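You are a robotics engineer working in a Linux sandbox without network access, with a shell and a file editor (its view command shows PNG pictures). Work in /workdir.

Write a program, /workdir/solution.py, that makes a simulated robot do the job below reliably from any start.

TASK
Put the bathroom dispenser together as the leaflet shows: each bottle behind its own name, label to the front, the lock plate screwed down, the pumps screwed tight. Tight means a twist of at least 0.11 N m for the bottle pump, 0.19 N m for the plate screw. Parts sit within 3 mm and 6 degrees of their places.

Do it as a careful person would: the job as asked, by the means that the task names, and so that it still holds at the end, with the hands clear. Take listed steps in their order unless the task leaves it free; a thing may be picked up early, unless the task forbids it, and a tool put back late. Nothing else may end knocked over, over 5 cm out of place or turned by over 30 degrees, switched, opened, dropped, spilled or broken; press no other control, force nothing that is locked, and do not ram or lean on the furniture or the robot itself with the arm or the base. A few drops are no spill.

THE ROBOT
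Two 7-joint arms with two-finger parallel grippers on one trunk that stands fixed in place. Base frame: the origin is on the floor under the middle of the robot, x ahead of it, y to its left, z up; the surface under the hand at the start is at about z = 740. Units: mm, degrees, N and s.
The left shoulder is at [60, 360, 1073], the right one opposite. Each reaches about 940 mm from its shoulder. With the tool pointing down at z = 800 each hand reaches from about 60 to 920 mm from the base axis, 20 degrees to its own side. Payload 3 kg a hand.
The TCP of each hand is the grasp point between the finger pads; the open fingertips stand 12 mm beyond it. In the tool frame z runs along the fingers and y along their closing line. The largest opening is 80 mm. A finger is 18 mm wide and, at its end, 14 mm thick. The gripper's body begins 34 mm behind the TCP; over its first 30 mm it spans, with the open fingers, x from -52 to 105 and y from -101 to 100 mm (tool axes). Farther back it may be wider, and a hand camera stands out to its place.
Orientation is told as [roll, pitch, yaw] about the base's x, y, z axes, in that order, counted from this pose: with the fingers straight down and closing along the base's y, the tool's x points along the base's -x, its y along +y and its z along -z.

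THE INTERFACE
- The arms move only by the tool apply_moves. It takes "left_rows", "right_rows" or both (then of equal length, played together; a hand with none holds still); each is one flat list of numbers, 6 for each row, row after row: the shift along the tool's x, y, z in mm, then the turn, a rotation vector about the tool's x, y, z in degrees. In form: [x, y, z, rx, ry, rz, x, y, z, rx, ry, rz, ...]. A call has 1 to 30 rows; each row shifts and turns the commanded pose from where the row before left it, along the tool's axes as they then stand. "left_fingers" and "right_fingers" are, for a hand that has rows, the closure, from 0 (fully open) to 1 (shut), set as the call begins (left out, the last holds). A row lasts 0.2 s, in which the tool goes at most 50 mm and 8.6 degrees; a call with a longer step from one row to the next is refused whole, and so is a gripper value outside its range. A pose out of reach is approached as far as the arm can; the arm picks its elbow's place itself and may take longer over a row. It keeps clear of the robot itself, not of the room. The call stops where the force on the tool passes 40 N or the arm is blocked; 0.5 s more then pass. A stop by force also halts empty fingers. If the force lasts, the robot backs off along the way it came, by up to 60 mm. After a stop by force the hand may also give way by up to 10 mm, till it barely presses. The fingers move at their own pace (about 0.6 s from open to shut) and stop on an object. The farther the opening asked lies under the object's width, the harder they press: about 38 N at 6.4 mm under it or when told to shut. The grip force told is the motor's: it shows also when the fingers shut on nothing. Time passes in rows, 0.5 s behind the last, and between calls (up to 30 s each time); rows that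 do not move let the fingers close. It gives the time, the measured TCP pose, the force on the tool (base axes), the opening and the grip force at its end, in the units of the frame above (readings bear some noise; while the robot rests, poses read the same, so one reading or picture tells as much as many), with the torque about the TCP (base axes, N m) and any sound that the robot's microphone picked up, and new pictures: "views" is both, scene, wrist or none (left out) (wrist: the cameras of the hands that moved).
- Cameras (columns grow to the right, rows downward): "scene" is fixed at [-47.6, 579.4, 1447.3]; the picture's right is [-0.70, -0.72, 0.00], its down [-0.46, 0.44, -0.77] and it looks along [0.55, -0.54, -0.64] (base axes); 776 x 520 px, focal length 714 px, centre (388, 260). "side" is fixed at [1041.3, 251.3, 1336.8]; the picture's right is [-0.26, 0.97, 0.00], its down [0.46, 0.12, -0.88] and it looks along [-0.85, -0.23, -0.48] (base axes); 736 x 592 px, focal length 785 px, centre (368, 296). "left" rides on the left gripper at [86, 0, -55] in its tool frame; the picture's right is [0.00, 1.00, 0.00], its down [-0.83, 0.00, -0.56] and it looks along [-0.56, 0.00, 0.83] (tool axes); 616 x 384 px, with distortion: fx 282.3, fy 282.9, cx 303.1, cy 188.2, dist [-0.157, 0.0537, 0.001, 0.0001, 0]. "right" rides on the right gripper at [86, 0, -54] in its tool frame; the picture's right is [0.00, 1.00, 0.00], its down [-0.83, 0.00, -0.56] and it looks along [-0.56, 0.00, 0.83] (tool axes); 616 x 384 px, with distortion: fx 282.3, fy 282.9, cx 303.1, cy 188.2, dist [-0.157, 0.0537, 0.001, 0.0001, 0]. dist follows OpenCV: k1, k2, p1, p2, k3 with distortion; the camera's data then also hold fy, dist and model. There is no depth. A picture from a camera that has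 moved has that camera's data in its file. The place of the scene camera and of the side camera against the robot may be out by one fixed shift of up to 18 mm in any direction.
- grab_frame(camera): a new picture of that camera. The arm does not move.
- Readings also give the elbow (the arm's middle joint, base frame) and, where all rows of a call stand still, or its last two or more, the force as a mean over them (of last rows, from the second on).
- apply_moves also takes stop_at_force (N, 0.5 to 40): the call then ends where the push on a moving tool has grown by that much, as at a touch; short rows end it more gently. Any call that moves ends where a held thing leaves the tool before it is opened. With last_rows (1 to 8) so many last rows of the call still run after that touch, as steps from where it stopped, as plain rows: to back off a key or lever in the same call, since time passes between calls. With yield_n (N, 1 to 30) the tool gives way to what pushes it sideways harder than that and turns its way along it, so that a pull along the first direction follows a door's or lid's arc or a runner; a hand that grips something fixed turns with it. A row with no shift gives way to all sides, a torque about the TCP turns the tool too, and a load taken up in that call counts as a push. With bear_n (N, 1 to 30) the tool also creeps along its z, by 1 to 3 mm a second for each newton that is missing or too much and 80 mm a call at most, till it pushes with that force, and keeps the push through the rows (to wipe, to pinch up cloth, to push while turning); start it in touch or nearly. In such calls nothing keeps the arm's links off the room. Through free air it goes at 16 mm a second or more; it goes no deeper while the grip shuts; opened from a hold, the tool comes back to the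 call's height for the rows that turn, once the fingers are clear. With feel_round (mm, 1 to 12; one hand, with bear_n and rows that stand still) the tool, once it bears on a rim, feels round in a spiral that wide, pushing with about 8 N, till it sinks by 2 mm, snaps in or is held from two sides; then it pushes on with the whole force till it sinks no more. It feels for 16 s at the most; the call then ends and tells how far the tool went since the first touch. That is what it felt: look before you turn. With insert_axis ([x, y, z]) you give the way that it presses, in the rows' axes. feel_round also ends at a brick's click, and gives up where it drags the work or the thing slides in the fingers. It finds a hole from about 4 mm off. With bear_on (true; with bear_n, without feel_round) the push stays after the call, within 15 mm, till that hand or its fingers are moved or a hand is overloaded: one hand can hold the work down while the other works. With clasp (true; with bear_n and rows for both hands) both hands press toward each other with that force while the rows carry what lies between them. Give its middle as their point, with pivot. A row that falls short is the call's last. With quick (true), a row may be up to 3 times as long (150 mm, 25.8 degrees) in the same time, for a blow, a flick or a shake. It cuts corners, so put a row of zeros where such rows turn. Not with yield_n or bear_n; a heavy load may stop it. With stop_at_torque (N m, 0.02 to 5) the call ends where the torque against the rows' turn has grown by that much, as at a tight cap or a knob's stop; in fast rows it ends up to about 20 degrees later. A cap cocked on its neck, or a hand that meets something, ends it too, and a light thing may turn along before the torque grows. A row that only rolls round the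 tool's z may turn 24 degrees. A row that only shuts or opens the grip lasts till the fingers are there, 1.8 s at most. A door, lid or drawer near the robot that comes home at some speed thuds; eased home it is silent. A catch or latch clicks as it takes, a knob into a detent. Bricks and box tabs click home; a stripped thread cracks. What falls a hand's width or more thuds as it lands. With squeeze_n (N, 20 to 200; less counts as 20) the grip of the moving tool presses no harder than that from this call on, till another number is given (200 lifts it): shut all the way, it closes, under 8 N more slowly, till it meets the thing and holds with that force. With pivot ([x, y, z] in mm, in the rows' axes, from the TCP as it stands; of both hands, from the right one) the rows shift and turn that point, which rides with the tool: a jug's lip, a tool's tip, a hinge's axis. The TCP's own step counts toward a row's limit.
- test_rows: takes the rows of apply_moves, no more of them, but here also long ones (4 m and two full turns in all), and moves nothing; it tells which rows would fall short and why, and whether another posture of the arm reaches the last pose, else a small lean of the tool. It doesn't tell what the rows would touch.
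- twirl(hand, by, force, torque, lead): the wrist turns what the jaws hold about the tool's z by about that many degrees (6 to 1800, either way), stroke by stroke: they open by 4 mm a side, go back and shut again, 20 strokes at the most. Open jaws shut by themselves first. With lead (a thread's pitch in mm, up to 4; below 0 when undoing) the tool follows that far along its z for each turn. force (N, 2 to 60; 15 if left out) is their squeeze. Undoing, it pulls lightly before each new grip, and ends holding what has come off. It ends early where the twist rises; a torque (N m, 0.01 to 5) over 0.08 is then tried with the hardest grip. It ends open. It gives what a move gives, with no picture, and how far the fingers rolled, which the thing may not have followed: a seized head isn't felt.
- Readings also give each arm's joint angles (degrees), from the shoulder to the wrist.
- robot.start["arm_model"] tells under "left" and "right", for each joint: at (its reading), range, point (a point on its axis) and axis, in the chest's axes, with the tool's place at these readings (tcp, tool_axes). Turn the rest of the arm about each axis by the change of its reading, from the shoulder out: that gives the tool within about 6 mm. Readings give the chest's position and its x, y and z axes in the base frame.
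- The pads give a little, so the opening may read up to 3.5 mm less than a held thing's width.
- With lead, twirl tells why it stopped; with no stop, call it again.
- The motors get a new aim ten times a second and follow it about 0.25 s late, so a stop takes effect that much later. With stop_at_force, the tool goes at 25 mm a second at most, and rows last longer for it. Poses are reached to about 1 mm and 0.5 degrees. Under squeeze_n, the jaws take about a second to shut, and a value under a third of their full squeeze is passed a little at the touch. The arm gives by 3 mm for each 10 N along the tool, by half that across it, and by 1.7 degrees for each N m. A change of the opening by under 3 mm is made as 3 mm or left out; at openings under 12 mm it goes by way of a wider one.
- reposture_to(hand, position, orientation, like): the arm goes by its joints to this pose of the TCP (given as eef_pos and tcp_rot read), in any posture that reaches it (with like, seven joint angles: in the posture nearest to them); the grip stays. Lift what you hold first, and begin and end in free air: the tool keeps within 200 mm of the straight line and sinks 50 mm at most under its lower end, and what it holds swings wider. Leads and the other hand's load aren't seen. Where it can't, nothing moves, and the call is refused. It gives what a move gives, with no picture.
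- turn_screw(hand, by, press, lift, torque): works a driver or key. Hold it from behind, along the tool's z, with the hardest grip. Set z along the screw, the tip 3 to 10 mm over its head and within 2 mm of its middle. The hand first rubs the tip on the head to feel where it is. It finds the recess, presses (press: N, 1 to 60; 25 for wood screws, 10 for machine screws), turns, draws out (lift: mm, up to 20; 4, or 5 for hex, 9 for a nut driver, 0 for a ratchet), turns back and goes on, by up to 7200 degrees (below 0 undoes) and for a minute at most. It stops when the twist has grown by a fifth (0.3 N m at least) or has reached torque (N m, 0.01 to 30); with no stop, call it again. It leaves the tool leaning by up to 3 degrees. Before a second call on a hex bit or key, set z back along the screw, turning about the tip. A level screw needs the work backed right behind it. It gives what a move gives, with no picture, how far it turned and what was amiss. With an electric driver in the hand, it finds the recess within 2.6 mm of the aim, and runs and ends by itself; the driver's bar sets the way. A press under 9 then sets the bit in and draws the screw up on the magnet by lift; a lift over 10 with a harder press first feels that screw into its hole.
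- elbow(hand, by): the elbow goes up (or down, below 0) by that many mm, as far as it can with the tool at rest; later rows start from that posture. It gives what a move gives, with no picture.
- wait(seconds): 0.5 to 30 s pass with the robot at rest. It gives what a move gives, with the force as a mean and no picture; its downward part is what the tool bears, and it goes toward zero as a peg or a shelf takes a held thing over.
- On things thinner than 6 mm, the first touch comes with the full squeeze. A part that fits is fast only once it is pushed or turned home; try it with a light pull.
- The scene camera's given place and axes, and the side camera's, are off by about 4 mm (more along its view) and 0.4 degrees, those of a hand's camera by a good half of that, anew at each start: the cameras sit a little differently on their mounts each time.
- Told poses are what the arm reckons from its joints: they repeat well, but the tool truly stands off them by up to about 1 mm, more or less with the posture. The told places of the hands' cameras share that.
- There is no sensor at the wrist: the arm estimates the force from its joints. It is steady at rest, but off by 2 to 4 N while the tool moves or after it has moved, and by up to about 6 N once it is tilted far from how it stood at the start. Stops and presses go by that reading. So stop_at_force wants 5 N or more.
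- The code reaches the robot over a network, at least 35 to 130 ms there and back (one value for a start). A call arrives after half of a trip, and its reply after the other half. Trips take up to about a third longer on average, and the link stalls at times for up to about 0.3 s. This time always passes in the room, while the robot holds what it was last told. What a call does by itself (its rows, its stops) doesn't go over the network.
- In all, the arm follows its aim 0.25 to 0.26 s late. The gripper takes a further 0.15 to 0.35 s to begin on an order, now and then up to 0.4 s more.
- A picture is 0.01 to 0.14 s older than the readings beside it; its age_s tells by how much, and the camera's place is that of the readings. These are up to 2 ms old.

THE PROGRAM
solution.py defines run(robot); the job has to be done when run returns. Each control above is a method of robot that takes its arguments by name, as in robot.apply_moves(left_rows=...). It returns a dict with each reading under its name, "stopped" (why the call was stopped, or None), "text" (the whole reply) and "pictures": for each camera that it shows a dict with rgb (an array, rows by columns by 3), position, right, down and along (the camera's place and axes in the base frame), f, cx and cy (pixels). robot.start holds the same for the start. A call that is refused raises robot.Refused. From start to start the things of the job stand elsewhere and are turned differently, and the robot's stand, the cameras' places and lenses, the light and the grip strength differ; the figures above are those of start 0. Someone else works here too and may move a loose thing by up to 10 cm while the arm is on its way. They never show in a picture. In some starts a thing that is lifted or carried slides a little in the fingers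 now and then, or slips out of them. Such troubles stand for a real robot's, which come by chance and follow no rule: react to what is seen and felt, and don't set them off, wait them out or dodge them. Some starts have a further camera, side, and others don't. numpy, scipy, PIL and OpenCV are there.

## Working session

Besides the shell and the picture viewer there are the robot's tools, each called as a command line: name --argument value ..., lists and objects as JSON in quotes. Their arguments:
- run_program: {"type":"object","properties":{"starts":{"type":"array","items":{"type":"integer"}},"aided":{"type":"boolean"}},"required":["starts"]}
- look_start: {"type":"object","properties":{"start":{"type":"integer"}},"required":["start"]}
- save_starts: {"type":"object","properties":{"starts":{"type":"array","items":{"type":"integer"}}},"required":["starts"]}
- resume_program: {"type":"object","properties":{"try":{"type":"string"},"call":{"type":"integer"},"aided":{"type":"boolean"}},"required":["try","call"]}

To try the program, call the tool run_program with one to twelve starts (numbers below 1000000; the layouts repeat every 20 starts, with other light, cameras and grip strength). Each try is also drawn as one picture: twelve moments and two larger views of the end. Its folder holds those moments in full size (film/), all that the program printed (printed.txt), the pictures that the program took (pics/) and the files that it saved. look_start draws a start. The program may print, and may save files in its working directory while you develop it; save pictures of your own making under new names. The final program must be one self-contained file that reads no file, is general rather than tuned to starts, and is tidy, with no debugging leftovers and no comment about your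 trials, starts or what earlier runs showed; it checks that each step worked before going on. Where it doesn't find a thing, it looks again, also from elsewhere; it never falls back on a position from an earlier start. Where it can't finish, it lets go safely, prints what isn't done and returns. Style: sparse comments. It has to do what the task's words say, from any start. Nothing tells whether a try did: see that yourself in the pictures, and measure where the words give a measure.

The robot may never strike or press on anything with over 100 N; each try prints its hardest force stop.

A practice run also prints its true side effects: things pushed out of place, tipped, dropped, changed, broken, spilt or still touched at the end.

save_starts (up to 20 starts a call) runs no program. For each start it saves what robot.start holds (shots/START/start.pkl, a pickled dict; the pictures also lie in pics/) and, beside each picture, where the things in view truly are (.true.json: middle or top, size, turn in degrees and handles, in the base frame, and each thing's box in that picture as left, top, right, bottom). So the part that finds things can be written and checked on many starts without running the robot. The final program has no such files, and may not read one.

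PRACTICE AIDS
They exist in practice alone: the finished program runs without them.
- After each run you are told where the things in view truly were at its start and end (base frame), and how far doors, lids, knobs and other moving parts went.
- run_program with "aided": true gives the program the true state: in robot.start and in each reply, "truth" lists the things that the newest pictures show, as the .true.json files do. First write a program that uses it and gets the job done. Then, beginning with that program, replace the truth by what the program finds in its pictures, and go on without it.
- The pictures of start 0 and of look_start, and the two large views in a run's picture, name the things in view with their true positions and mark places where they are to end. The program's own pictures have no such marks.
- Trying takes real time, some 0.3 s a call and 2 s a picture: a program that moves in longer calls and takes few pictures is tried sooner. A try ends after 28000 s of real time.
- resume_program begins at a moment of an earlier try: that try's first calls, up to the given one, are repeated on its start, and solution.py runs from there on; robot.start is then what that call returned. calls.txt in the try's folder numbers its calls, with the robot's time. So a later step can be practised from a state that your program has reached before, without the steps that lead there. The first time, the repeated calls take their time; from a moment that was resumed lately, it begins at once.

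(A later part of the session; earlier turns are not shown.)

```bash
cd /workdir; python3 -c "
import json,glob,pickle
for i in range(20):
    s=pickle.load(open(f'shots/{i}/start.pkl','rb'))
    print('---',i,list(s['pictures']),s['left_eef_pos'],s['right_eef_pos'],s['left_tcp_rot'],s['right_tcp_rot'],s['chest position'], s['pictures']['scene']['position'], s['pictures']['left']['f'], s['pictures']['left']['rgb'].shape,s['pictures']['right']['rgb'].shape)
    seen=[]
    for f in sorted(glob.glob(f'shots/{i}/pics/*.true.json')):
        for t in json.load(open(f))['things']:
            k=(t['name'],tuple(t['centre']))
            if k in seen: continue
            seen.append(k)
    al={}
    for f in sorted(glob.glob(f'shots/{i}/pics/*.true.json')):
        for t in json.load(open(f))['things']:
            al[(t['name'],tuple(t['centre']))]=t
    for k in sorted(al):
        t=al[k]; print('   ',t['name'][:22].ljust(22),t['centre'],t['size'],t['yaw'],t['tilt'],t['foot_top_z'],t.get('handles',''))
"
```

```text
--- 0 ['scene', 'right', 'left', 'side'] [482.7, 268.7, 1089.5] [555.4, -101.7, 1065.3] [-0.1, -0.1, 0.1] [0.0, 0.0, 0.0] [0.1, 0.0, 1073.0] [ -47.6  579.4 1447.3] 282.3 (384, 616, 3) (384, 616, 3)
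    bottle pump            [351.0, -155.0, 823.0] [33.0, 46.0, 137.0] -90.0 0 [755.0, 892.0] 
    bottle pump            [391.0, -191.0, 764.0] [33.0, 46.0, 137.0] 63.0 90 [739.0, 788.0] 
    bottle pump            [501.0, -145.0, 765.0] [33.0, 46.0, 137.0] -65.0 90 [744.0, 786.0] 
    cross screwdriver      [328.0, -10.0, 765.0] [204.0, 34.0, 31.0] -90.0 0 [750.0, 781.0] [[328.0, 46.0, 765.0]]
    dispenser holder       [513.0, 50.0, 811.0] [272.0, 84.0, 122.0] -90.0 0 [750.0, 872.0] 
    dispenser job board    [428.0, 50.0, 800.0] [680.0, 280.0, 120.0] -90.0 0 [740.0, 860.0] 
    dispenser leaflet      [690.0, 59.0, 873.0] [420.0, 193.0, 265.0] -90.0 0 [740.0, 1005.0] 
    lock plate             [408.0, 50.0, 764.0] [268.0, 44.0, 5.0] -90.0 0 [762.0, 767.0] 
    lotion dispenser bottl [431.0, 248.0, 817.0] [50.0, 50.0, 134.0] 115.0 0 [750.0, 884.0] 
    plate screw            [328.0, 135.0, 762.0] [9.0, 9.0, 16.0] -90.0 0 [754.0, 770.0] 
    plate screw            [328.0, 195.0, 762.0] [9.0, 9.0, 16.0] -90.0 0 [754.0, 770.0] 
    shampoo dispenser bott [353.0, 350.0, 817.0] [50.0, 50.0, 134.0] -90.0 0 [750.0, 884.0] 
    shower gel dispenser b [498.0, 340.0, 817.0] [50.0, 50.0, 134.0] -90.0 0 [750.0, 884.0] 
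--- 1 ['scene', 'right', 'left', 'side'] [556.2, 165.9, 1035.1] [524.8, -379.7, 1128.3] [0.0, 0.0, 0.0] [0.0, 0.0, 0.0] [-0.2, -0.0, 1073.0] [ 128.9  570.9 1382.4] 282.3 (384, 616, 3) (384, 616, 3)
    bottle pump            [351.0, -305.0, 823.0] [33.0, 46.0, 137.0] -90.0 0 [755.0, 892.0] 
    bottle pump            [391.0, -395.0, 823.0] [33.0, 46.0, 137.0] -90.0 0 [755.0, 892.0] 
    bottle pump            [481.0, -325.0, 823.0] [33.0, 46.0, 137.0] -90.0 0 [755.0, 892.0] 
    dispenser holder       [513.0, -100.0, 811.0] [272.0, 84.0, 122.0] -90.0 0 [750.0, 872.0] 
    dispenser job board    [428.0, -100.0, 800.0] [680.0, 280.0, 120.0] -90.0 0 [740.0, 860.0] 
    dispenser leaflet      [685.0, -100.0, 873.0] [420.0, 193.0, 265.0] -90.0 0 [740.0, 1005.0] 
    lock plate             [408.0, -100.0, 764.0] [268.0, 44.0, 5.0] -90.0 0 [762.0, 767.0] 
    lotion dispenser bottl [431.0, 123.0, 817.0] [50.0, 50.0, 134.0] 102.0 0 [750.0, 884.0] 
    plate screw            [328.0, -15.0, 762.0] [9.0, 9.0, 16.0] -90.0 0 [754.0, 770.0] 
    plate screw            [328.0, 45.0, 762.0] [9.0, 9.0, 16.0] -90.0 0 [754.0, 770.0] 
    shampoo dispenser bott [353.0, 200.0, 817.0] [50.0, 50.0, 134.0] -90.0 0 [750.0, 884.0] 
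    shower gel dispenser b [498.0, 190.0, 817.0] [50.0, 50.0, 134.0] -90.0 0 [750.0, 884.0] 
--- 2 ['scene', 'right', 'left', 'side'] [408.6, 43.3, 1052.0] [500.2, -306.5, 1046.8] [-0.1, -0.1, 0.1] [0.0, 0.0, 0.0] [0.2, -0.1, 1073.1] [ 120.6  658.6 1234.4] 282.3 (384, 616, 3) (384, 616, 3)
    bottle pump            [301.0, -305.0, 823.0] [33.0, 46.0, 137.0] -90.0 0 [755.0, 892.0] 
    bottle pump            [341.0, -395.0, 823.0] [33.0, 46.0, 137.0] -90.0 0 [755.0, 892.0] 
    bottle pump            [431.0, -325.0, 823.0] [33.0, 46.0, 137.0] -90.0 0 [755.0, 892.0] 
    cross screwdriver      [278.0, -160.0, 765.0] [204.0, 34.0, 31.0] -90.0 0 [750.0, 781.0] [[278.0, -104.0, 765.0]]
    dispenser holder       [463.0, -100.0, 811.0] [272.0, 84.0, 122.0] -90.0 0 [750.0, 872.0] 
    dispenser job board    [378.0, -100.0, 800.0] [680.0, 280.0, 120.0] -90.0 0 [740.0, 860.0] 
    dispenser leaflet      [635.0, -100.0, 873.0] [420.0, 193.0, 265.0] -90.0 0 [740.0, 1005.0] 
    lock plate             [358.0, -100.0, 764.0] [268.0, 44.0, 5.0] -90.0 0 [762.0, 767.0] 
    lotion dispenser bottl [355.0, 97.0, 817.0] [50.0, 50.0, 134.0] -70.0 0 [750.0, 884.0] 
    plate screw            [278.0, -15.0, 762.0] [9.0, 9.0, 16.0] -90.0 0 [754.0, 770.0] 
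    plate screw            [278.0, 45.0, 762.0] [9.0, 9.0, 16.0] -90.0 0 [754.0, 770.0] 
    shampoo dispenser bott [303.0, 200.0, 817.0] [50.0, 50.0, 134.0] -90.0 0 [750.0, 884.0] 
    shower gel dispenser b [434.0, 210.0, 817.0] [50.0, 50.0, 134.0] 135.0 0 [750.0, 884.0] 
--- 3 ['scene', 'right', 'left', 'side'] [588.1, 255.9, 1111.6] [558.1, -346.1, 1085.8] [0.0, 0.0, -0.1] [0.0, 0.1, 0.0] [-0.0, -0.0, 1073.1] [ 182.4  774.  1196.6] 282.3 (384, 616, 3) (384, 616, 3)
    bottle pump            [301.0, -255.0, 823.0] [33.0, 46.0, 137.0] -90.0 0 [755.0, 892.0] 
    bottle pump            [341.0, -345.0, 823.0] [33.0, 46.0, 137.0] -90.0 0 [755.0, 892.0] 
    bottle pump            [431.0, -275.0, 823.0] [33.0, 46.0, 137.0] -90.0 0 [755.0, 892.0] 
    dispenser holder       [463.0, -50.0, 811.0] [272.0, 84.0, 122.0] -90.0 0 [750.0, 872.0] 
    dispenser leaflet      [640.0, -47.0, 873.0] [420.0, 193.0, 265.0] -90.0 0 [740.0, 1005.0] 
    lock plate             [358.0, -50.0, 764.0] [268.0, 44.0, 5.0] -90.0 0 [762.0, 767.0] 
    lotion dispenser bottl [368.0, 155.0, 817.0] [50.0, 50.0, 134.0] -90.0 0 [750.0, 884.0] 
    plate screw            [278.0, 35.0, 762.0] [9.0, 9.0, 16.0] -90.0 0 [754.0, 770.0] 
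    plate screw            [278.0, 95.0, 762.0] [9.0, 9.0, 16.0] -90.0 0 [754.0, 770.0] 
    shampoo dispenser bott [294.0, 212.0, 817.0] [50.0, 50.0, 134.0] -7.0 0 [750.0, 884.0] 
    shower gel dispenser b [454.0, 183.0, 817.0] [50.0, 50.0, 134.0] -35.0 0 [750.0, 884.0] 
--- 4 ['scene', 'right', 'left', 'side'] [490.4, 308.3, 1123.2] [517.9, -211.2, 1108.5] [0.0, 0.0, 0.0] [0.0, 0.0, 0.0] [0.1, 0.0, 1072.9] [ 126.8 -635.9 1416.9] 282.3 (384, 616, 3) (384, 616, 3)
    bottle pump            [301.0, -205.0, 823.0] [33.0, 46.0, 137.0] -90.0 0 [755.0, 892.0] 
    bottle pump            [345.0, -266.0, 764.0] [33.0, 46.0, 137.0] -79.0 90 [739.0, 788.0] 
    bottle pump            [431.0, -225.0, 823.0] [33.0, 46.0, 137.0] -90.0 0 [755.0, 892.0] 
    dispenser holder       [463.0, 0.0, 811.0] [272.0, 84.0, 122.0] -90.0 0 [750.0, 872.0] 
    dispenser job board    [378.0, 0.0, 800.0] [680.0, 280.0, 120.0] -90.0 0 [740.0, 860.0] 
    dispenser leaflet      [640.0, -24.0, 873.0] [420.0, 193.0, 265.0] -91.0 0 [740.0, 1005.0] 
    lock plate             [358.0, 0.0, 764.0] [268.0, 44.0, 5.0] -90.0 0 [762.0, 767.0] 
    lotion dispenser bottl [356.0, 224.0, 817.0] [50.0, 50.0, 134.0] 163.0 0 [750.0, 884.0] 
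    plate screw            [263.0, 207.0, 753.0] [9.0, 9.0, 16.0] 87.0 78 [746.0, 761.0] 
    plate screw            [278.0, 85.0, 762.0] [9.0, 9.0, 16.0] -90.0 0 [754.0, 770.0] 
    shampoo dispenser bott [303.0, 300.0, 817.0] [50.0, 50.0, 134.0] -90.0 0 [750.0, 884.0] 
    shower gel dispenser b [455.0, 308.0, 817.0] [50.0, 50.0, 134.0] -112.0 0 [750.0, 884.0] 
--- 5 ['scene', 'right', 'left', 'side'] [618.6, 285.8, 1098.9] [577.0, -240.4, 1089.0] [0.0, -0.1, 0.0] [0.0, 0.0, 0.0] [0.1, -0.0, 1073.0] [ 119.5  726.6 1238. ] 282.3 (384, 616, 3) (384, 616, 3)
    bottle pump            [401.0, -205.0, 823.0] [33.0, 46.0, 137.0] -90.0 0 [755.0, 892.0] 
    bottle pump            [441.0, -295.0, 823.0] [33.0, 46.0, 137.0] -90.0 0 [755.0, 892.0] 
    bottle pump            [531.0, -225.0, 823.0] [33.0, 46.0, 137.0] -90.0 0 [755.0, 892.0] 
    cross screwdriver      [378.0, -60.0, 765.0] [204.0, 34.0, 31.0] -90.0 0 [750.0, 781.0] [[378.0, -4.0, 765.0]]
    dispenser holder       [563.0, 0.0, 811.0] [272.0, 84.0, 122.0] -90.0 0 [750.0, 872.0] 
    dispenser job board    [478.0, 0.0, 800.0] [680.0, 280.0, 120.0] -90.0 0 [740.0, 860.0] 
    dispenser leaflet      [738.0, 17.0, 873.0] [420.0, 193.0, 265.0] -91.0 0 [740.0, 1005.0] 
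    lock plate             [458.0, 0.0, 764.0] [268.0, 44.0, 5.0] -90.0 0 [762.0, 767.0] 
    lotion dispenser bottl [468.0, 205.0, 817.0] [50.0, 50.0, 134.0] -90.0 0 [750.0, 884.0] 
    plate screw            [378.0, 85.0, 762.0] [9.0, 9.0, 16.0] -90.0 0 [754.0, 770.0] 
    plate screw            [378.0, 145.0, 762.0] [9.0, 9.0, 16.0] -90.0 0 [754.0, 770.0] 
    shampoo dispenser bott [386.0, 278.0, 817.0] [50.0, 50.0, 134.0] -65.0 0 [750.0, 884.0] 
    shower gel dispenser b [548.0, 290.0, 817.0] [50.0, 50.0, 134.0] -90.0 0 [750.0, 884.0] 
--- 6 ['scene', 'right', 'left', 'side'] [445.7, 326.7, 1041.0] [619.4, -132.3, 1042.1] [-0.1, -0.1, 0.1] [0.0, 0.1, 0.0] [-0.1, -0.1, 1072.9] [ 174.2  837.8 1077.8] 282.3 (384, 616, 3) (384, 616, 3)
    bottle pump            [401.0, -155.0, 823.0] [33.0, 46.0, 137.0] -90.0 0 [755.0, 892.0] 
    bottle pump            [441.0, -245.0, 823.0] [33.0, 46.0, 137.0] -90.0 0 [755.0, 892.0] 
    bottle pump            [531.0, -175.0, 823.0] [33.0, 46.0, 137.0] -90.0 0 [755.0, 892.0] 
    cross screwdriver      [378.0, -10.0, 765.0] [204.0, 34.0, 31.0] -90.0 0 [750.0, 781.0] [[378.0, 46.0, 765.0]]
    dispenser holder       [563.0, 50.0, 811.0] [272.0, 84.0, 122.0] -90.0 0 [750.0, 872.0] 
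    dispenser job board    [478.0, 50.0, 800.0] [680.0, 280.0, 120.0] -90.0 0 [740.0, 860.0] 
    dispenser leaflet      [732.0, 8.0, 873.0] [420.0, 193.0, 265.0] -90.0 0 [740.0, 1005.0] 
    lock plate             [458.0, 50.0, 764.0] [268.0, 44.0, 5.0] -90.0 0 [762.0, 767.0] 
    lotion dispenser bottl [468.0, 255.0, 817.0] [50.0, 50.0, 134.0] -90.0 0 [750.0, 884.0] 
    plate screw            [378.0, 135.0, 762.0] [9.0, 9.0, 16.0] -90.0 0 [754.0, 770.0] 
    plate screw            [378.0, 195.0, 762.0] [9.0, 9.0, 16.0] -90.0 0 [754.0, 770.0] 
    shampoo dispenser bott [403.0, 350.0, 817.0] [50.0, 50.0, 134.0] -90.0 0 [750.0, 884.0] 
    shower gel dispenser b [548.0, 340.0, 817.0] [50.0, 50.0, 134.0] -90.0 0 [750.0, 884.0] 
--- 7 ['scene', 'right', 'left', 'side'] [496.3, 137.6, 1070.2] [573.5, -382.9, 1087.8] [0.1, 0.0, -0.1] [0.1, -0.1, -0.1] [0.0, 0.1, 1073.0] [ -15.3 -630.5 1462.5] 282.3 (384, 616, 3) (384, 616, 3)
    bottle pump            [351.0, -305.0, 823.0] [33.0, 46.0, 137.0] -90.0 0 [755.0, 892.0] 
    bottle pump            [404.0, -345.0, 764.0] [33.0, 46.0, 137.0] 59.0 90 [739.0, 788.0] 
    bottle pump            [481.0, -325.0, 823.0] [33.0, 46.0, 137.0] -90.0 0 [755.0, 892.0] 
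    dispenser holder       [513.0, -100.0, 811.0] [272.0, 84.0, 122.0] -90.0 0 [750.0, 872.0] 
    dispenser job board    [428.0, -100.0, 800.0] [680.0, 280.0, 120.0] -90.0 0 [740.0, 860.0] 
    dispenser leaflet      [684.0, -82.0, 873.0] [420.0, 193.0, 265.0] -91.0 0 [740.0, 1005.0] 
    lock plate             [408.0, -100.0, 764.0] [268.0, 44.0, 5.0] -90.0 0 [762.0, 767.0] 
    lotion dispenser bottl [418.0, 105.0, 817.0] [50.0, 50.0, 134.0] -90.0 0 [750.0, 884.0] 
    plate screw            [328.0, -15.0, 762.0] [9.0, 9.0, 16.0] -90.0 0 [754.0, 770.0] 
    plate screw            [328.0, 45.0, 762.0] [9.0, 9.0, 16.0] -90.0 0 [754.0, 770.0] 
    shampoo dispenser bott [353.0, 200.0, 817.0] [50.0, 50.0, 134.0] -90.0 0 [750.0, 884.0] 
    shower gel dispenser b [498.0, 190.0, 817.0] [50.0, 50.0, 134.0] -90.0 0 [750.0, 884.0] 
--- 8 ['scene', 'right', 'left', 'side'] [589.6, 269.5, 1114.8] [619.9, -309.9, 1059.5] [0.0, 0.0, 0.0] [0.0, 0.0, 0.0] [-0.0, -0.0, 1073.1] [ 201.8  651.2 1370.2] 282.3 (384, 616, 3) (384, 616, 3)
    bottle pump            [401.0, -255.0, 823.0] [33.0, 46.0, 137.0] -90.0 0 [755.0, 892.0] 
    bottle pump            [458.0, -322.0, 764.0] [33.0, 46.0, 137.0] -166.0 90 [739.0, 788.0] 
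    bottle pump            [531.0, -275.0, 823.0] [33.0, 46.0, 137.0] -90.0 0 [755.0, 892.0] 
    cross screwdriver      [378.0, -110.0, 765.0] [204.0, 34.0, 31.0] -90.0 0 [750.0, 781.0] [[378.0, -54.0, 765.0]]
    dispenser holder       [563.0, -50.0, 811.0] [272.0, 84.0, 122.0] -90.0 0 [750.0, 872.0] 
    dispenser job board    [478.0, -50.0, 800.0] [680.0, 280.0, 120.0] -90.0 0 [740.0, 860.0] 
    dispenser leaflet      [735.0, -50.0, 873.0] [420.0, 193.0, 265.0] -90.0 0 [740.0, 1005.0] 
    lock plate             [458.0, -50.0, 764.0] [268.0, 44.0, 5.0] -90.0 0 [762.0, 767.0] 
    lotion dispenser bottl [468.0, 155.0, 817.0] [50.0, 50.0, 134.0] -90.0 0 [750.0, 884.0] 
    plate screw            [378.0, 35.0, 762.0] [9.0, 9.0, 16.0] -90.0 0 [754.0, 770.0] 
    plate screw            [378.0, 95.0, 762.0] [9.0, 9.0, 16.0] -90.0 0 [754.0, 770.0] 
    shampoo dispenser bott [403.0, 250.0, 817.0] [50.0, 50.0, 134.0] -90.0 0 [750.0, 884.0] 
    shower gel dispenser b [548.0, 240.0, 817.0] [50.0, 50.0, 134.0] -90.0 0 [750.0, 884.0] 
--- 9 ['scene', 'right', 'left', 'side'] [602.0, 129.2, 1101.5] [541.1, -282.1, 1060.3] [0.0, 0.0, 0.0] [0.0, 0.0, -0.1] [0.0, 0.2, 1073.2] [  75.6 -617.2 1446.4] 282.3 (384, 616, 3) (384, 616, 3)
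    bottle pump            [451.0, -305.0, 823.0] [33.0, 46.0, 137.0] -90.0 0 [755.0, 892.0] 
    bottle pump            [491.0, -395.0, 823.0] [33.0, 46.0, 137.0] -90.0 0 [755.0, 892.0] 
    bottle pump            [581.0, -325.0, 823.0] [33.0, 46.0, 137.0] -90.0 0 [755.0, 892.0] 
    cross screwdriver      [428.0, -160.0, 765.0] [204.0, 34.0, 31.0] -90.0 0 [750.0, 781.0] [[428.0, -104.0, 765.0]]
    dispenser holder       [613.0, -100.0, 811.0] [272.0, 84.0, 122.0] -90.0 0 [750.0, 872.0] 
    dispenser job board    [528.0, -100.0, 800.0] [680.0, 280.0, 120.0] -90.0 0 [740.0, 860.0] 
    dispenser leaflet      [785.0, -100.0, 873.0] [420.0, 193.0, 265.0] -90.0 0 [740.0, 1005.0] 
    lock plate             [508.0, -100.0, 764.0] [268.0, 44.0, 5.0] -90.0 0 [762.0, 767.0] 
    lotion dispenser bottl [518.0, 105.0, 817.0] [50.0, 50.0, 134.0] -90.0 0 [750.0, 884.0] 
    plate screw            [428.0, -15.0, 762.0] [9.0, 9.0, 16.0] -90.0 0 [754.0, 770.0] 
    plate screw            [447.0, 88.0, 754.0] [9.0, 9.0, 16.0] -56.0 77 [747.0, 760.0] 
    shampoo dispenser bott [449.0, 175.0, 817.0] [50.0, 50.0, 134.0] 82.0 0 [750.0, 884.0] 
    shower gel dispenser b [598.0, 190.0, 817.0] [50.0, 50.0, 134.0] -90.0 0 [750.0, 884.0] 
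--- 10 ['scene', 'right', 'left', 'side'] [574.9, 237.2, 1103.4] [546.8, -311.6, 1099.6] [0.0, 0.0, -0.2] [0.0, 0.1, 0.0] [0.1, 0.0, 1072.9] [ 222.6  574.5 1482.2] 282.3 (384, 616, 3) (384, 616, 3)
    bottle pump            [351.0, -255.0, 823.0] [33.0, 46.0, 137.0] -90.0 0 [755.0, 892.0] 
    bottle pump            [395.0, -316.0, 764.0] [33.0, 46.0, 137.0] -94.0 90 [739.0, 788.0] 
    bottle pump            [481.0, -275.0, 823.0] [33.0, 46.0, 137.0] -90.0 0 [755.0, 892.0] 
    dispenser holder       [513.0, -50.0, 811.0] [272.0, 84.0, 122.0] -90.0 0 [750.0, 872.0] 
    dispenser leaflet      [685.0, -50.0, 873.0] [420.0, 193.0, 265.0] -90.0 0 [740.0, 1005.0] 
    lock plate             [408.0, -50.0, 764.0] [268.0, 44.0, 5.0] -90.0 0 [762.0, 767.0] 
    lotion dispenser bottl [400.0, 158.0, 817.0] [50.0, 50.0, 134.0] -26.0 0 [750.0, 884.0] 
    plate screw            [338.0, 137.0, 753.0] [9.0, 9.0, 16.0] 128.0 78 [746.0, 761.0] 
    plate screw            [354.0, 50.0, 753.0] [9.0, 9.0, 16.0] 142.0 78 [746.0, 761.0] 
    shampoo dispenser bott [366.0, 266.0, 817.0] [50.0, 50.0, 134.0] -163.0 0 [750.0, 884.0] 
    shower gel dispenser b [498.0, 240.0, 817.0] [50.0, 50.0, 134.0] -90.0 0 [750.0, 884.0] 
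--- 11 ['scene', 'right', 'left', 'side'] [528.7, 122.6, 1112.9] [554.9, -374.2, 1056.2] [0.0, 0.0, 0.0] [0.0, 0.0, -0.1] [0.0, -0.0, 1073.1] [  55.6  598.7 1242.8] 282.3 (384, 616, 3) (384, 616, 3)
    bottle pump            [401.0, -305.0, 823.0] [33.0, 46.0, 137.0] -90.0 0 [755.0, 892.0] 
    bottle pump            [463.0, -365.0, 764.0] [33.0, 46.0, 137.0] 90.0 90 [739.0, 788.0] 
    bottle pump            [531.0, -325.0, 823.0] [33.0, 46.0, 137.0] -90.0 0 [755.0, 892.0] 
    cross screwdriver      [378.0, -160.0, 765.0] [204.0, 34.0, 31.0] -90.0 0 [750.0, 781.0] [[378.0, -104.0, 765.0]]
    dispenser holder       [563.0, -100.0, 811.0] [272.0, 84.0, 122.0] -90.0 0 [750.0, 872.0] 
    dispenser job board    [478.0, -100.0, 800.0] [680.0, 280.0, 120.0] -90.0 0 [740.0, 860.0] 
    dispenser leaflet      [739.0, -108.0, 873.0] [420.0, 193.0, 265.0] -90.0 0 [740.0, 1005.0] 
    lock plate             [458.0, -100.0, 764.0] [268.0, 44.0, 5.0] -90.0 0 [762.0, 767.0] 
    lotion dispenser bottl [468.0, 105.0, 817.0] [50.0, 50.0, 134.0] -90.0 0 [750.0, 884.0] 
    plate screw            [378.0, -15.0, 762.0] [9.0, 9.0, 16.0] -90.0 0 [754.0, 770.0] 
    plate screw            [378.0, 45.0, 762.0] [9.0, 9.0, 16.0] -90.0 0 [754.0, 770.0] 
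    shampoo dispenser bott [407.0, 184.0, 817.0] [50.0, 50.0, 134.0] 37.0 0 [750.0, 884.0] 
    shower gel dispenser b [568.0, 206.0, 817.0] [50.0, 50.0, 134.0] -124.0 0 [750.0, 884.0] 
--- 12 ['scene', 'right', 'left', 'side'] [569.3, 121.5, 1107.8] [452.8, -289.9, 1113.7] [0.0, 0.0, 0.0] [0.0, 0.0, 0.0] [0.1, 0.2, 1073.0] [ 165.2  557.7 1417.6] 282.3 (384, 616, 3) (384, 616, 3)
    bottle pump            [351.0, -305.0, 823.0] [33.0, 46.0, 137.0] -90.0 0 [755.0, 892.0] 
    bottle pump            [392.0, -373.0, 764.0] [33.0, 46.0, 137.0] -105.0 90 [739.0, 788.0] 
    bottle pump            [481.0, -325.0, 823.0] [33.0, 46.0, 137.0] -90.0 0 [755.0, 892.0] 
    cross screwdriver      [328.0, -160.0, 765.0] [204.0, 34.0, 31.0] -90.0 0 [750.0, 781.0] [[328.0, -104.0, 765.0]]
    dispenser holder       [513.0, -100.0, 811.0] [272.0, 84.0, 122.0] -90.0 0 [750.0, 872.0] 
    dispenser job board    [428.0, -100.0, 800.0] [680.0, 280.0, 120.0] -90.0 0 [740.0, 860.0] 
    dispenser leaflet      [685.0, -112.0, 873.0] [420.0, 193.0, 265.0] -90.0 0 [740.0, 1005.0] 
    lock plate             [408.0, -100.0, 764.0] [268.0, 44.0, 5.0] -90.0 0 [762.0, 767.0] 
    lotion dispenser bottl [427.0, 87.0, 817.0] [50.0, 50.0, 134.0] -136.0 0 [750.0, 884.0] 
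    plate screw            [328.0, -15.0, 762.0] [9.0, 9.0, 16.0] -90.0 0 [754.0, 770.0] 
    plate screw            [328.0, 45.0, 762.0] [9.0, 9.0, 16.0] -90.0 0 [754.0, 770.0] 
    shampoo dispenser bott [353.0, 200.0, 817.0] [50.0, 50.0, 134.0] -90.0 0 [750.0, 884.0] 
    shower gel dispenser b [498.0, 190.0, 817.0] [50.0, 50.0, 134.0] -90.0 0 [750.0, 884.0] 
--- 13 ['scene', 'right', 'left', 'side'] [626.5, 156.5, 1091.9] [425.6, -290.4, 1059.6] [0.0, 0.0, -0.1] [0.0, 0.0, 0.0] [-0.2, 0.1, 1073.0] [ 211.9  661.8 1173.2] 282.3 (384, 616, 3) (384, 616, 3)
    bottle pump            [401.0, -305.0, 823.0] [33.0, 46.0, 137.0] -90.0 0 [755.0, 892.0] 
    bottle pump            [465.0, -360.0, 764.0] [33.0, 46.0, 137.0] -75.0 90 [739.0, 788.0] 
    bottle pump            [531.0, -325.0, 823.0] [33.0, 46.0, 137.0] -90.0 0 [755.0, 892.0] 
    cross screwdriver      [378.0, -160.0, 765.0] [204.0, 34.0, 31.0] -90.0 0 [750.0, 781.0] [[378.0, -104.0, 765.0]]
    dispenser holder       [563.0, -100.0, 811.0] [272.0, 84.0, 122.0] -90.0 0 [750.0, 872.0] 
    dispenser job board    [478.0, -100.0, 800.0] [680.0, 280.0, 120.0] -90.0 0 [740.0, 860.0] 
    dispenser leaflet      [736.0, -129.0, 873.0] [420.0, 193.0, 265.0] -92.0 0 [740.0, 1005.0] 
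    lock plate             [458.0, -100.0, 764.0] [268.0, 44.0, 5.0] -90.0 0 [762.0, 767.0] 
    lotion dispenser bottl [482.0, 83.0, 817.0] [50.0, 50.0, 134.0] 127.0 0 [750.0, 884.0] 
    plate screw            [378.0, -15.0, 762.0] [9.0, 9.0, 16.0] -90.0 0 [754.0, 770.0] 
    plate screw            [378.0, 45.0, 762.0] [9.0, 9.0, 16.0] -90.0 0 [754.0, 770.0] 
    shampoo dispenser bott [414.0, 183.0, 817.0] [50.0, 50.0, 134.0] 51.0 0 [750.0, 884.0] 
    shower gel dispenser b [548.0, 190.0, 817.0] [50.0, 50.0, 134.0] -90.0 0 [750.0, 884.0] 
--- 14 ['scene', 'right', 'left', 'side'] [580.8, 121.5, 1043.5] [440.7, -344.5, 1116.6] [-0.1, 0.0, -0.1] [0.0, -0.1, -0.1] [0.0, -0.1, 1072.8] [  37.1 -625.3 1513.3] 282.3 (384, 616, 3) (384, 616, 3)
    bottle pump            [401.0, -355.0, 823.0] [33.0, 46.0, 137.0] -90.0 0 [755.0, 892.0] 
    bottle pump            [441.0, -445.0, 823.0] [33.0, 46.0, 137.0] -90.0 0 [755.0, 892.0] 
    bottle pump            [531.0, -375.0, 823.0] [33.0, 46.0, 137.0] -90.0 0 [755.0, 892.0] 
    cross screwdriver      [378.0, -210.0, 765.0] [204.0, 34.0, 31.0] -90.0 0 [750.0, 781.0] [[378.0, -154.0, 765.0]]
    dispenser holder       [563.0, -150.0, 811.0] [272.0, 84.0, 122.0] -90.0 0 [750.0, 872.0] 
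    dispenser job board    [478.0, -150.0, 800.0] [680.0, 280.0, 120.0] -90.0 0 [740.0, 860.0] 
    dispenser leaflet      [737.0, -143.0, 873.0] [420.0, 193.0, 265.0] -90.0 0 [740.0, 1005.0] 
    lock plate             [458.0, -150.0, 764.0] [268.0, 44.0, 5.0] -90.0 0 [762.0, 767.0] 
    lotion dispenser bottl [458.0, 43.0, 817.0] [50.0, 50.0, 134.0] 147.0 0 [750.0, 884.0] 
    plate screw            [378.0, -65.0, 762.0] [9.0, 9.0, 16.0] -90.0 0 [754.0, 770.0] 
    plate screw            [378.0, -5.0, 762.0] [9.0, 9.0, 16.0] -90.0 0 [754.0, 770.0] 
    shampoo dispenser bott [403.0, 150.0, 817.0] [50.0, 50.0, 134.0] -90.0 0 [750.0, 884.0] 
    shower gel dispenser b [548.0, 140.0, 817.0] [50.0, 50.0, 134.0] -90.0 0 [750.0, 884.0] 
--- 15 ['scene', 'right', 'left', 'side'] [614.0, 255.8, 1109.3] [524.4, -225.2, 1081.5] [0.0, 0.0, 0.0] [-0.1, 0.0, 0.0] [0.1, -0.1, 1072.9] [ 107.3  652.5 1364.4] 282.3 (384, 616, 3) (384, 616, 3)
    bottle pump            [401.0, -205.0, 823.0] [33.0, 46.0, 137.0] -90.0 0 [755.0, 892.0] 
    bottle pump            [441.0, -295.0, 823.0] [33.0, 46.0, 137.0] -90.0 0 [755.0, 892.0] 
    bottle pump            [531.0, -225.0, 823.0] [33.0, 46.0, 137.0] -90.0 0 [755.0, 892.0] 
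    cross screwdriver      [378.0, -60.0, 765.0] [204.0, 34.0, 31.0] -90.0 0 [750.0, 781.0] [[378.0, -4.0, 765.0]]
    dispenser holder       [563.0, 0.0, 811.0] [272.0, 84.0, 122.0] -90.0 0 [750.0, 872.0] 
    dispenser job board    [478.0, 0.0, 800.0] [680.0, 280.0, 120.0] -90.0 0 [740.0, 860.0] 
    dispenser leaflet      [739.0, -82.0, 873.0] [420.0, 193.0, 265.0] -90.0 0 [740.0, 1005.0] 
    lock plate             [458.0, 0.0, 764.0] [268.0, 44.0, 5.0] -90.0 0 [762.0, 767.0] 
    lotion dispenser bottl [468.0, 205.0, 817.0] [50.0, 50.0, 134.0] -90.0 0 [750.0, 884.0] 
    plate screw            [359.0, 184.0, 754.0] [9.0, 9.0, 16.0] 144.0 77 [747.0, 760.0] 
    plate screw            [378.0, 85.0, 762.0] [9.0, 9.0, 16.0] -90.0 0 [754.0, 770.0] 
    shampoo dispenser bott [403.0, 300.0, 817.0] [50.0, 50.0, 134.0] -90.0 0 [750.0, 884.0] 
    shower gel dispenser b [539.0, 271.0, 817.0] [50.0, 50.0, 134.0] 93.0 0 [750.0, 884.0] 
--- 16 ['scene', 'right', 'left', 'side'] [517.7, 149.6, 1113.8] [575.5, -263.1, 1074.4] [0.0, 0.0, 0.0] [0.0, 0.0, 0.0] [0.1, -0.2, 1073.1] [ 125.4  682.8 1237.4] 282.3 (384, 616, 3) (384, 616, 3)
    bottle pump            [401.0, -255.0, 823.0] [33.0, 46.0, 137.0] -90.0 0 [755.0, 892.0] 
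    bottle pump            [441.0, -345.0, 823.0] [33.0, 46.0, 137.0] -90.0 0 [755.0, 892.0] 
    bottle pump            [531.0, -275.0, 823.0] [33.0, 46.0, 137.0] -90.0 0 [755.0, 892.0] 
    cross screwdriver      [378.0, -110.0, 765.0] [204.0, 34.0, 31.0] -90.0 0 [750.0, 781.0] [[378.0, -54.0, 765.0]]
    dispenser holder       [563.0, -50.0, 811.0] [272.0, 84.0, 122.0] -90.0 0 [750.0, 872.0] 
    dispenser job board    [478.0, -50.0, 800.0] [680.0, 280.0, 120.0] -90.0 0 [740.0, 860.0] 
    dispenser leaflet      [736.0, -50.0, 873.0] [420.0, 193.0, 265.0] -91.0 0 [740.0, 1005.0] 
    lock plate             [458.0, -50.0, 764.0] [268.0, 44.0, 5.0] -90.0 0 [762.0, 767.0] 
    lotion dispenser bottl [468.0, 155.0, 817.0] [50.0, 50.0, 134.0] -90.0 0 [750.0, 884.0] 
    plate screw            [378.0, 35.0, 762.0] [9.0, 9.0, 16.0] -90.0 0 [754.0, 770.0] 
    plate screw            [378.0, 95.0, 762.0] [9.0, 9.0, 16.0] -90.0 0 [754.0, 770.0] 
    shampoo dispenser bott [403.0, 250.0, 817.0] [50.0, 50.0, 134.0] -90.0 0 [750.0, 884.0] 
    shower gel dispenser b [559.0, 247.0, 817.0] [50.0, 50.0, 134.0] 52.0 0 [750.0, 884.0] 
--- 17 ['scene', 'right', 'left', 'side'] [482.3, 220.6, 1078.0] [546.0, -155.2, 1039.1] [0.0, 0.0, 0.0] [0.0, -0.1, 0.0] [-0.1, 0.1, 1073.0] [ 185.6  610.1 1420.6] 282.3 (384, 616, 3) (384, 616, 3)
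    bottle pump            [501.0, -205.0, 823.0] [33.0, 46.0, 137.0] -90.0 0 [755.0, 892.0] 
    bottle pump            [541.0, -295.0, 823.0] [33.0, 46.0, 137.0] -90.0 0 [755.0, 892.0] 
    bottle pump            [631.0, -225.0, 823.0] [33.0, 46.0, 137.0] -90.0 0 [755.0, 892.0] 
    cross screwdriver      [478.0, -60.0, 765.0] [204.0, 34.0, 31.0] -90.0 0 [750.0, 781.0] [[478.0, -4.0, 765.0]]
    dispenser holder       [663.0, 0.0, 811.0] [272.0, 84.0, 122.0] -90.0 0 [750.0, 872.0] 
    dispenser job board    [578.0, 0.0, 800.0] [680.0, 280.0, 120.0] -90.0 0 [740.0, 860.0] 
    dispenser leaflet      [838.0, -4.0, 873.0] [420.0, 193.0, 265.0] -91.0 0 [740.0, 1005.0] 
    lock plate             [558.0, 0.0, 764.0] [268.0, 44.0, 5.0] -90.0 0 [762.0, 767.0] 
    lotion dispenser bottl [568.0, 205.0, 817.0] [50.0, 50.0, 134.0] -90.0 0 [750.0, 884.0] 
    plate screw            [478.0, 85.0, 762.0] [9.0, 9.0, 16.0] -90.0 0 [754.0, 770.0] 
    plate screw            [491.0, 178.0, 754.0] [9.0, 9.0, 16.0] -86.0 77 [747.0, 760.0] 
    shampoo dispenser bott [503.0, 300.0, 817.0] [50.0, 50.0, 134.0] -90.0 0 [750.0, 884.0] 
    shower gel dispenser b [661.0, 290.0, 817.0] [50.0, 50.0, 134.0] 111.0 0 [750.0, 884.0] 
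--- 18 ['scene', 'right', 'left', 'side'] [409.1, 35.8, 1084.4] [434.7, -313.7, 1099.9] [0.0, 0.0, 0.0] [0.0, 0.1, -0.1] [0.1, 0.1, 1073.0] [ 156.7  597.9 1159.8] 282.3 (384, 616, 3) (384, 616, 3)
    bottle pump            [451.0, -355.0, 823.0] [33.0, 46.0, 137.0] -90.0 0 [755.0, 892.0] 
    bottle pump            [502.0, -394.0, 764.0] [33.0, 46.0, 137.0] 108.0 90 [739.0, 788.0] 
    bottle pump            [581.0, -375.0, 823.0] [33.0, 46.0, 137.0] -90.0 0 [755.0, 892.0] 
    cross screwdriver      [428.0, -210.0, 765.0] [204.0, 34.0, 31.0] -90.0 0 [750.0, 781.0] [[428.0, -154.0, 765.0]]
    dispenser holder       [613.0, -150.0, 811.0] [272.0, 84.0, 122.0] -90.0 0 [750.0, 872.0] 
    dispenser job board    [528.0, -150.0, 800.0] [680.0, 280.0, 120.0] -90.0 0 [740.0, 860.0] 
    lock plate             [508.0, -150.0, 764.0] [268.0, 44.0, 5.0] -90.0 0 [762.0, 767.0] 
    lotion dispenser bottl [518.0, 55.0, 817.0] [50.0, 50.0, 134.0] -90.0 0 [750.0, 884.0] 
    plate screw            [428.0, -65.0, 762.0] [9.0, 9.0, 16.0] -90.0 0 [754.0, 770.0] 
    plate screw            [428.0, -5.0, 762.0] [9.0, 9.0, 16.0] -90.0 0 [754.0, 770.0] 
    shampoo dispenser bott [453.0, 150.0, 817.0] [50.0, 50.0, 134.0] -90.0 0 [750.0, 884.0] 
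    shower gel dispenser b [598.0, 140.0, 817.0] [50.0, 50.0, 134.0] -90.0 0 [750.0, 884.0] 
--- 19 ['scene', 'right', 'left', 'side'] [626.6, 148.8, 1102.9] [495.8, -334.6, 1103.8] [0.0, 0.0, 0.0] [0.0, 0.0, 0.0] [0.0, 0.1, 1073.2] [ 238.   615.7 1196.6] 282.3 (384, 616, 3) (384, 616, 3)
    bottle pump            [451.0, -355.0, 823.0] [33.0, 46.0, 137.0] -90.0 0 [755.0, 892.0] 
    bottle pump            [501.0, -403.0, 764.0] [33.0, 46.0, 137.0] 84.0 90 [739.0, 788.0] 
    bottle pump            [581.0, -375.0, 823.0] [33.0, 46.0, 137.0] -90.0 0 [755.0, 892.0] 
    cross screwdriver      [428.0, -210.0, 765.0] [204.0, 34.0, 31.0] -90.0 0 [750.0, 781.0] [[428.0, -154.0, 765.0]]
    dispenser holder       [613.0, -150.0, 811.0] [272.0, 84.0, 122.0] -90.0 0 [750.0, 872.0] 
    dispenser job board    [528.0, -150.0, 800.0] [680.0, 280.0, 120.0] -90.0 0 [740.0, 860.0] 
    dispenser leaflet      [793.0, -160.0, 873.0] [420.0, 193.0, 265.0] -90.0 0 [740.0, 1005.0] 
    lock plate             [508.0, -150.0, 764.0] [268.0, 44.0, 5.0] -90.0 0 [762.0, 767.0] 
    lotion dispenser bottl [529.0, 67.0, 817.0] [50.0, 50.0, 134.0] -135.0 0 [750.0, 884.0] 
    plate screw            [428.0, -65.0, 762.0] [9.0, 9.0, 16.0] -90.0 0 [754.0, 770.0] 
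    plate screw            [428.0, -5.0, 762.0] [9.0, 9.0, 16.0] -90.0 0 [754.0, 770.0] 
    shampoo dispenser bott [453.0, 150.0, 817.0] [50.0, 50.0, 134.0] -90.0 0 [750.0, 884.0] 
    shower gel dispenser b [598.0, 140.0, 817.0] [50.0, 50.0, 134.0] -90.0 0 [750.0, 884.0] 
```

```bash
cd /workdir; mkdir -p viz; python3 -c "
import pickle,numpy as np,cv2
for g in range(0,20,4):
    ims=[]
    for i in range(g,g+4):
        s=pickle.load(open(f'shots/{i}/start.pkl','rb'))
        im=s['pictures']['scene']['rgb'][:,:,::-1].copy()
        im=cv2.resize(im,(776,520))
        cv2.putText(im,str(i),(10,30),0,1,(0,0,255),2)
        ims.append(im)
    cv2.imwrite(f'viz/scene{g}.png',np.vstack([np.hstack(ims[:2]),np.hstack(ims[2:])]))
"
```

```text
(no output)
```

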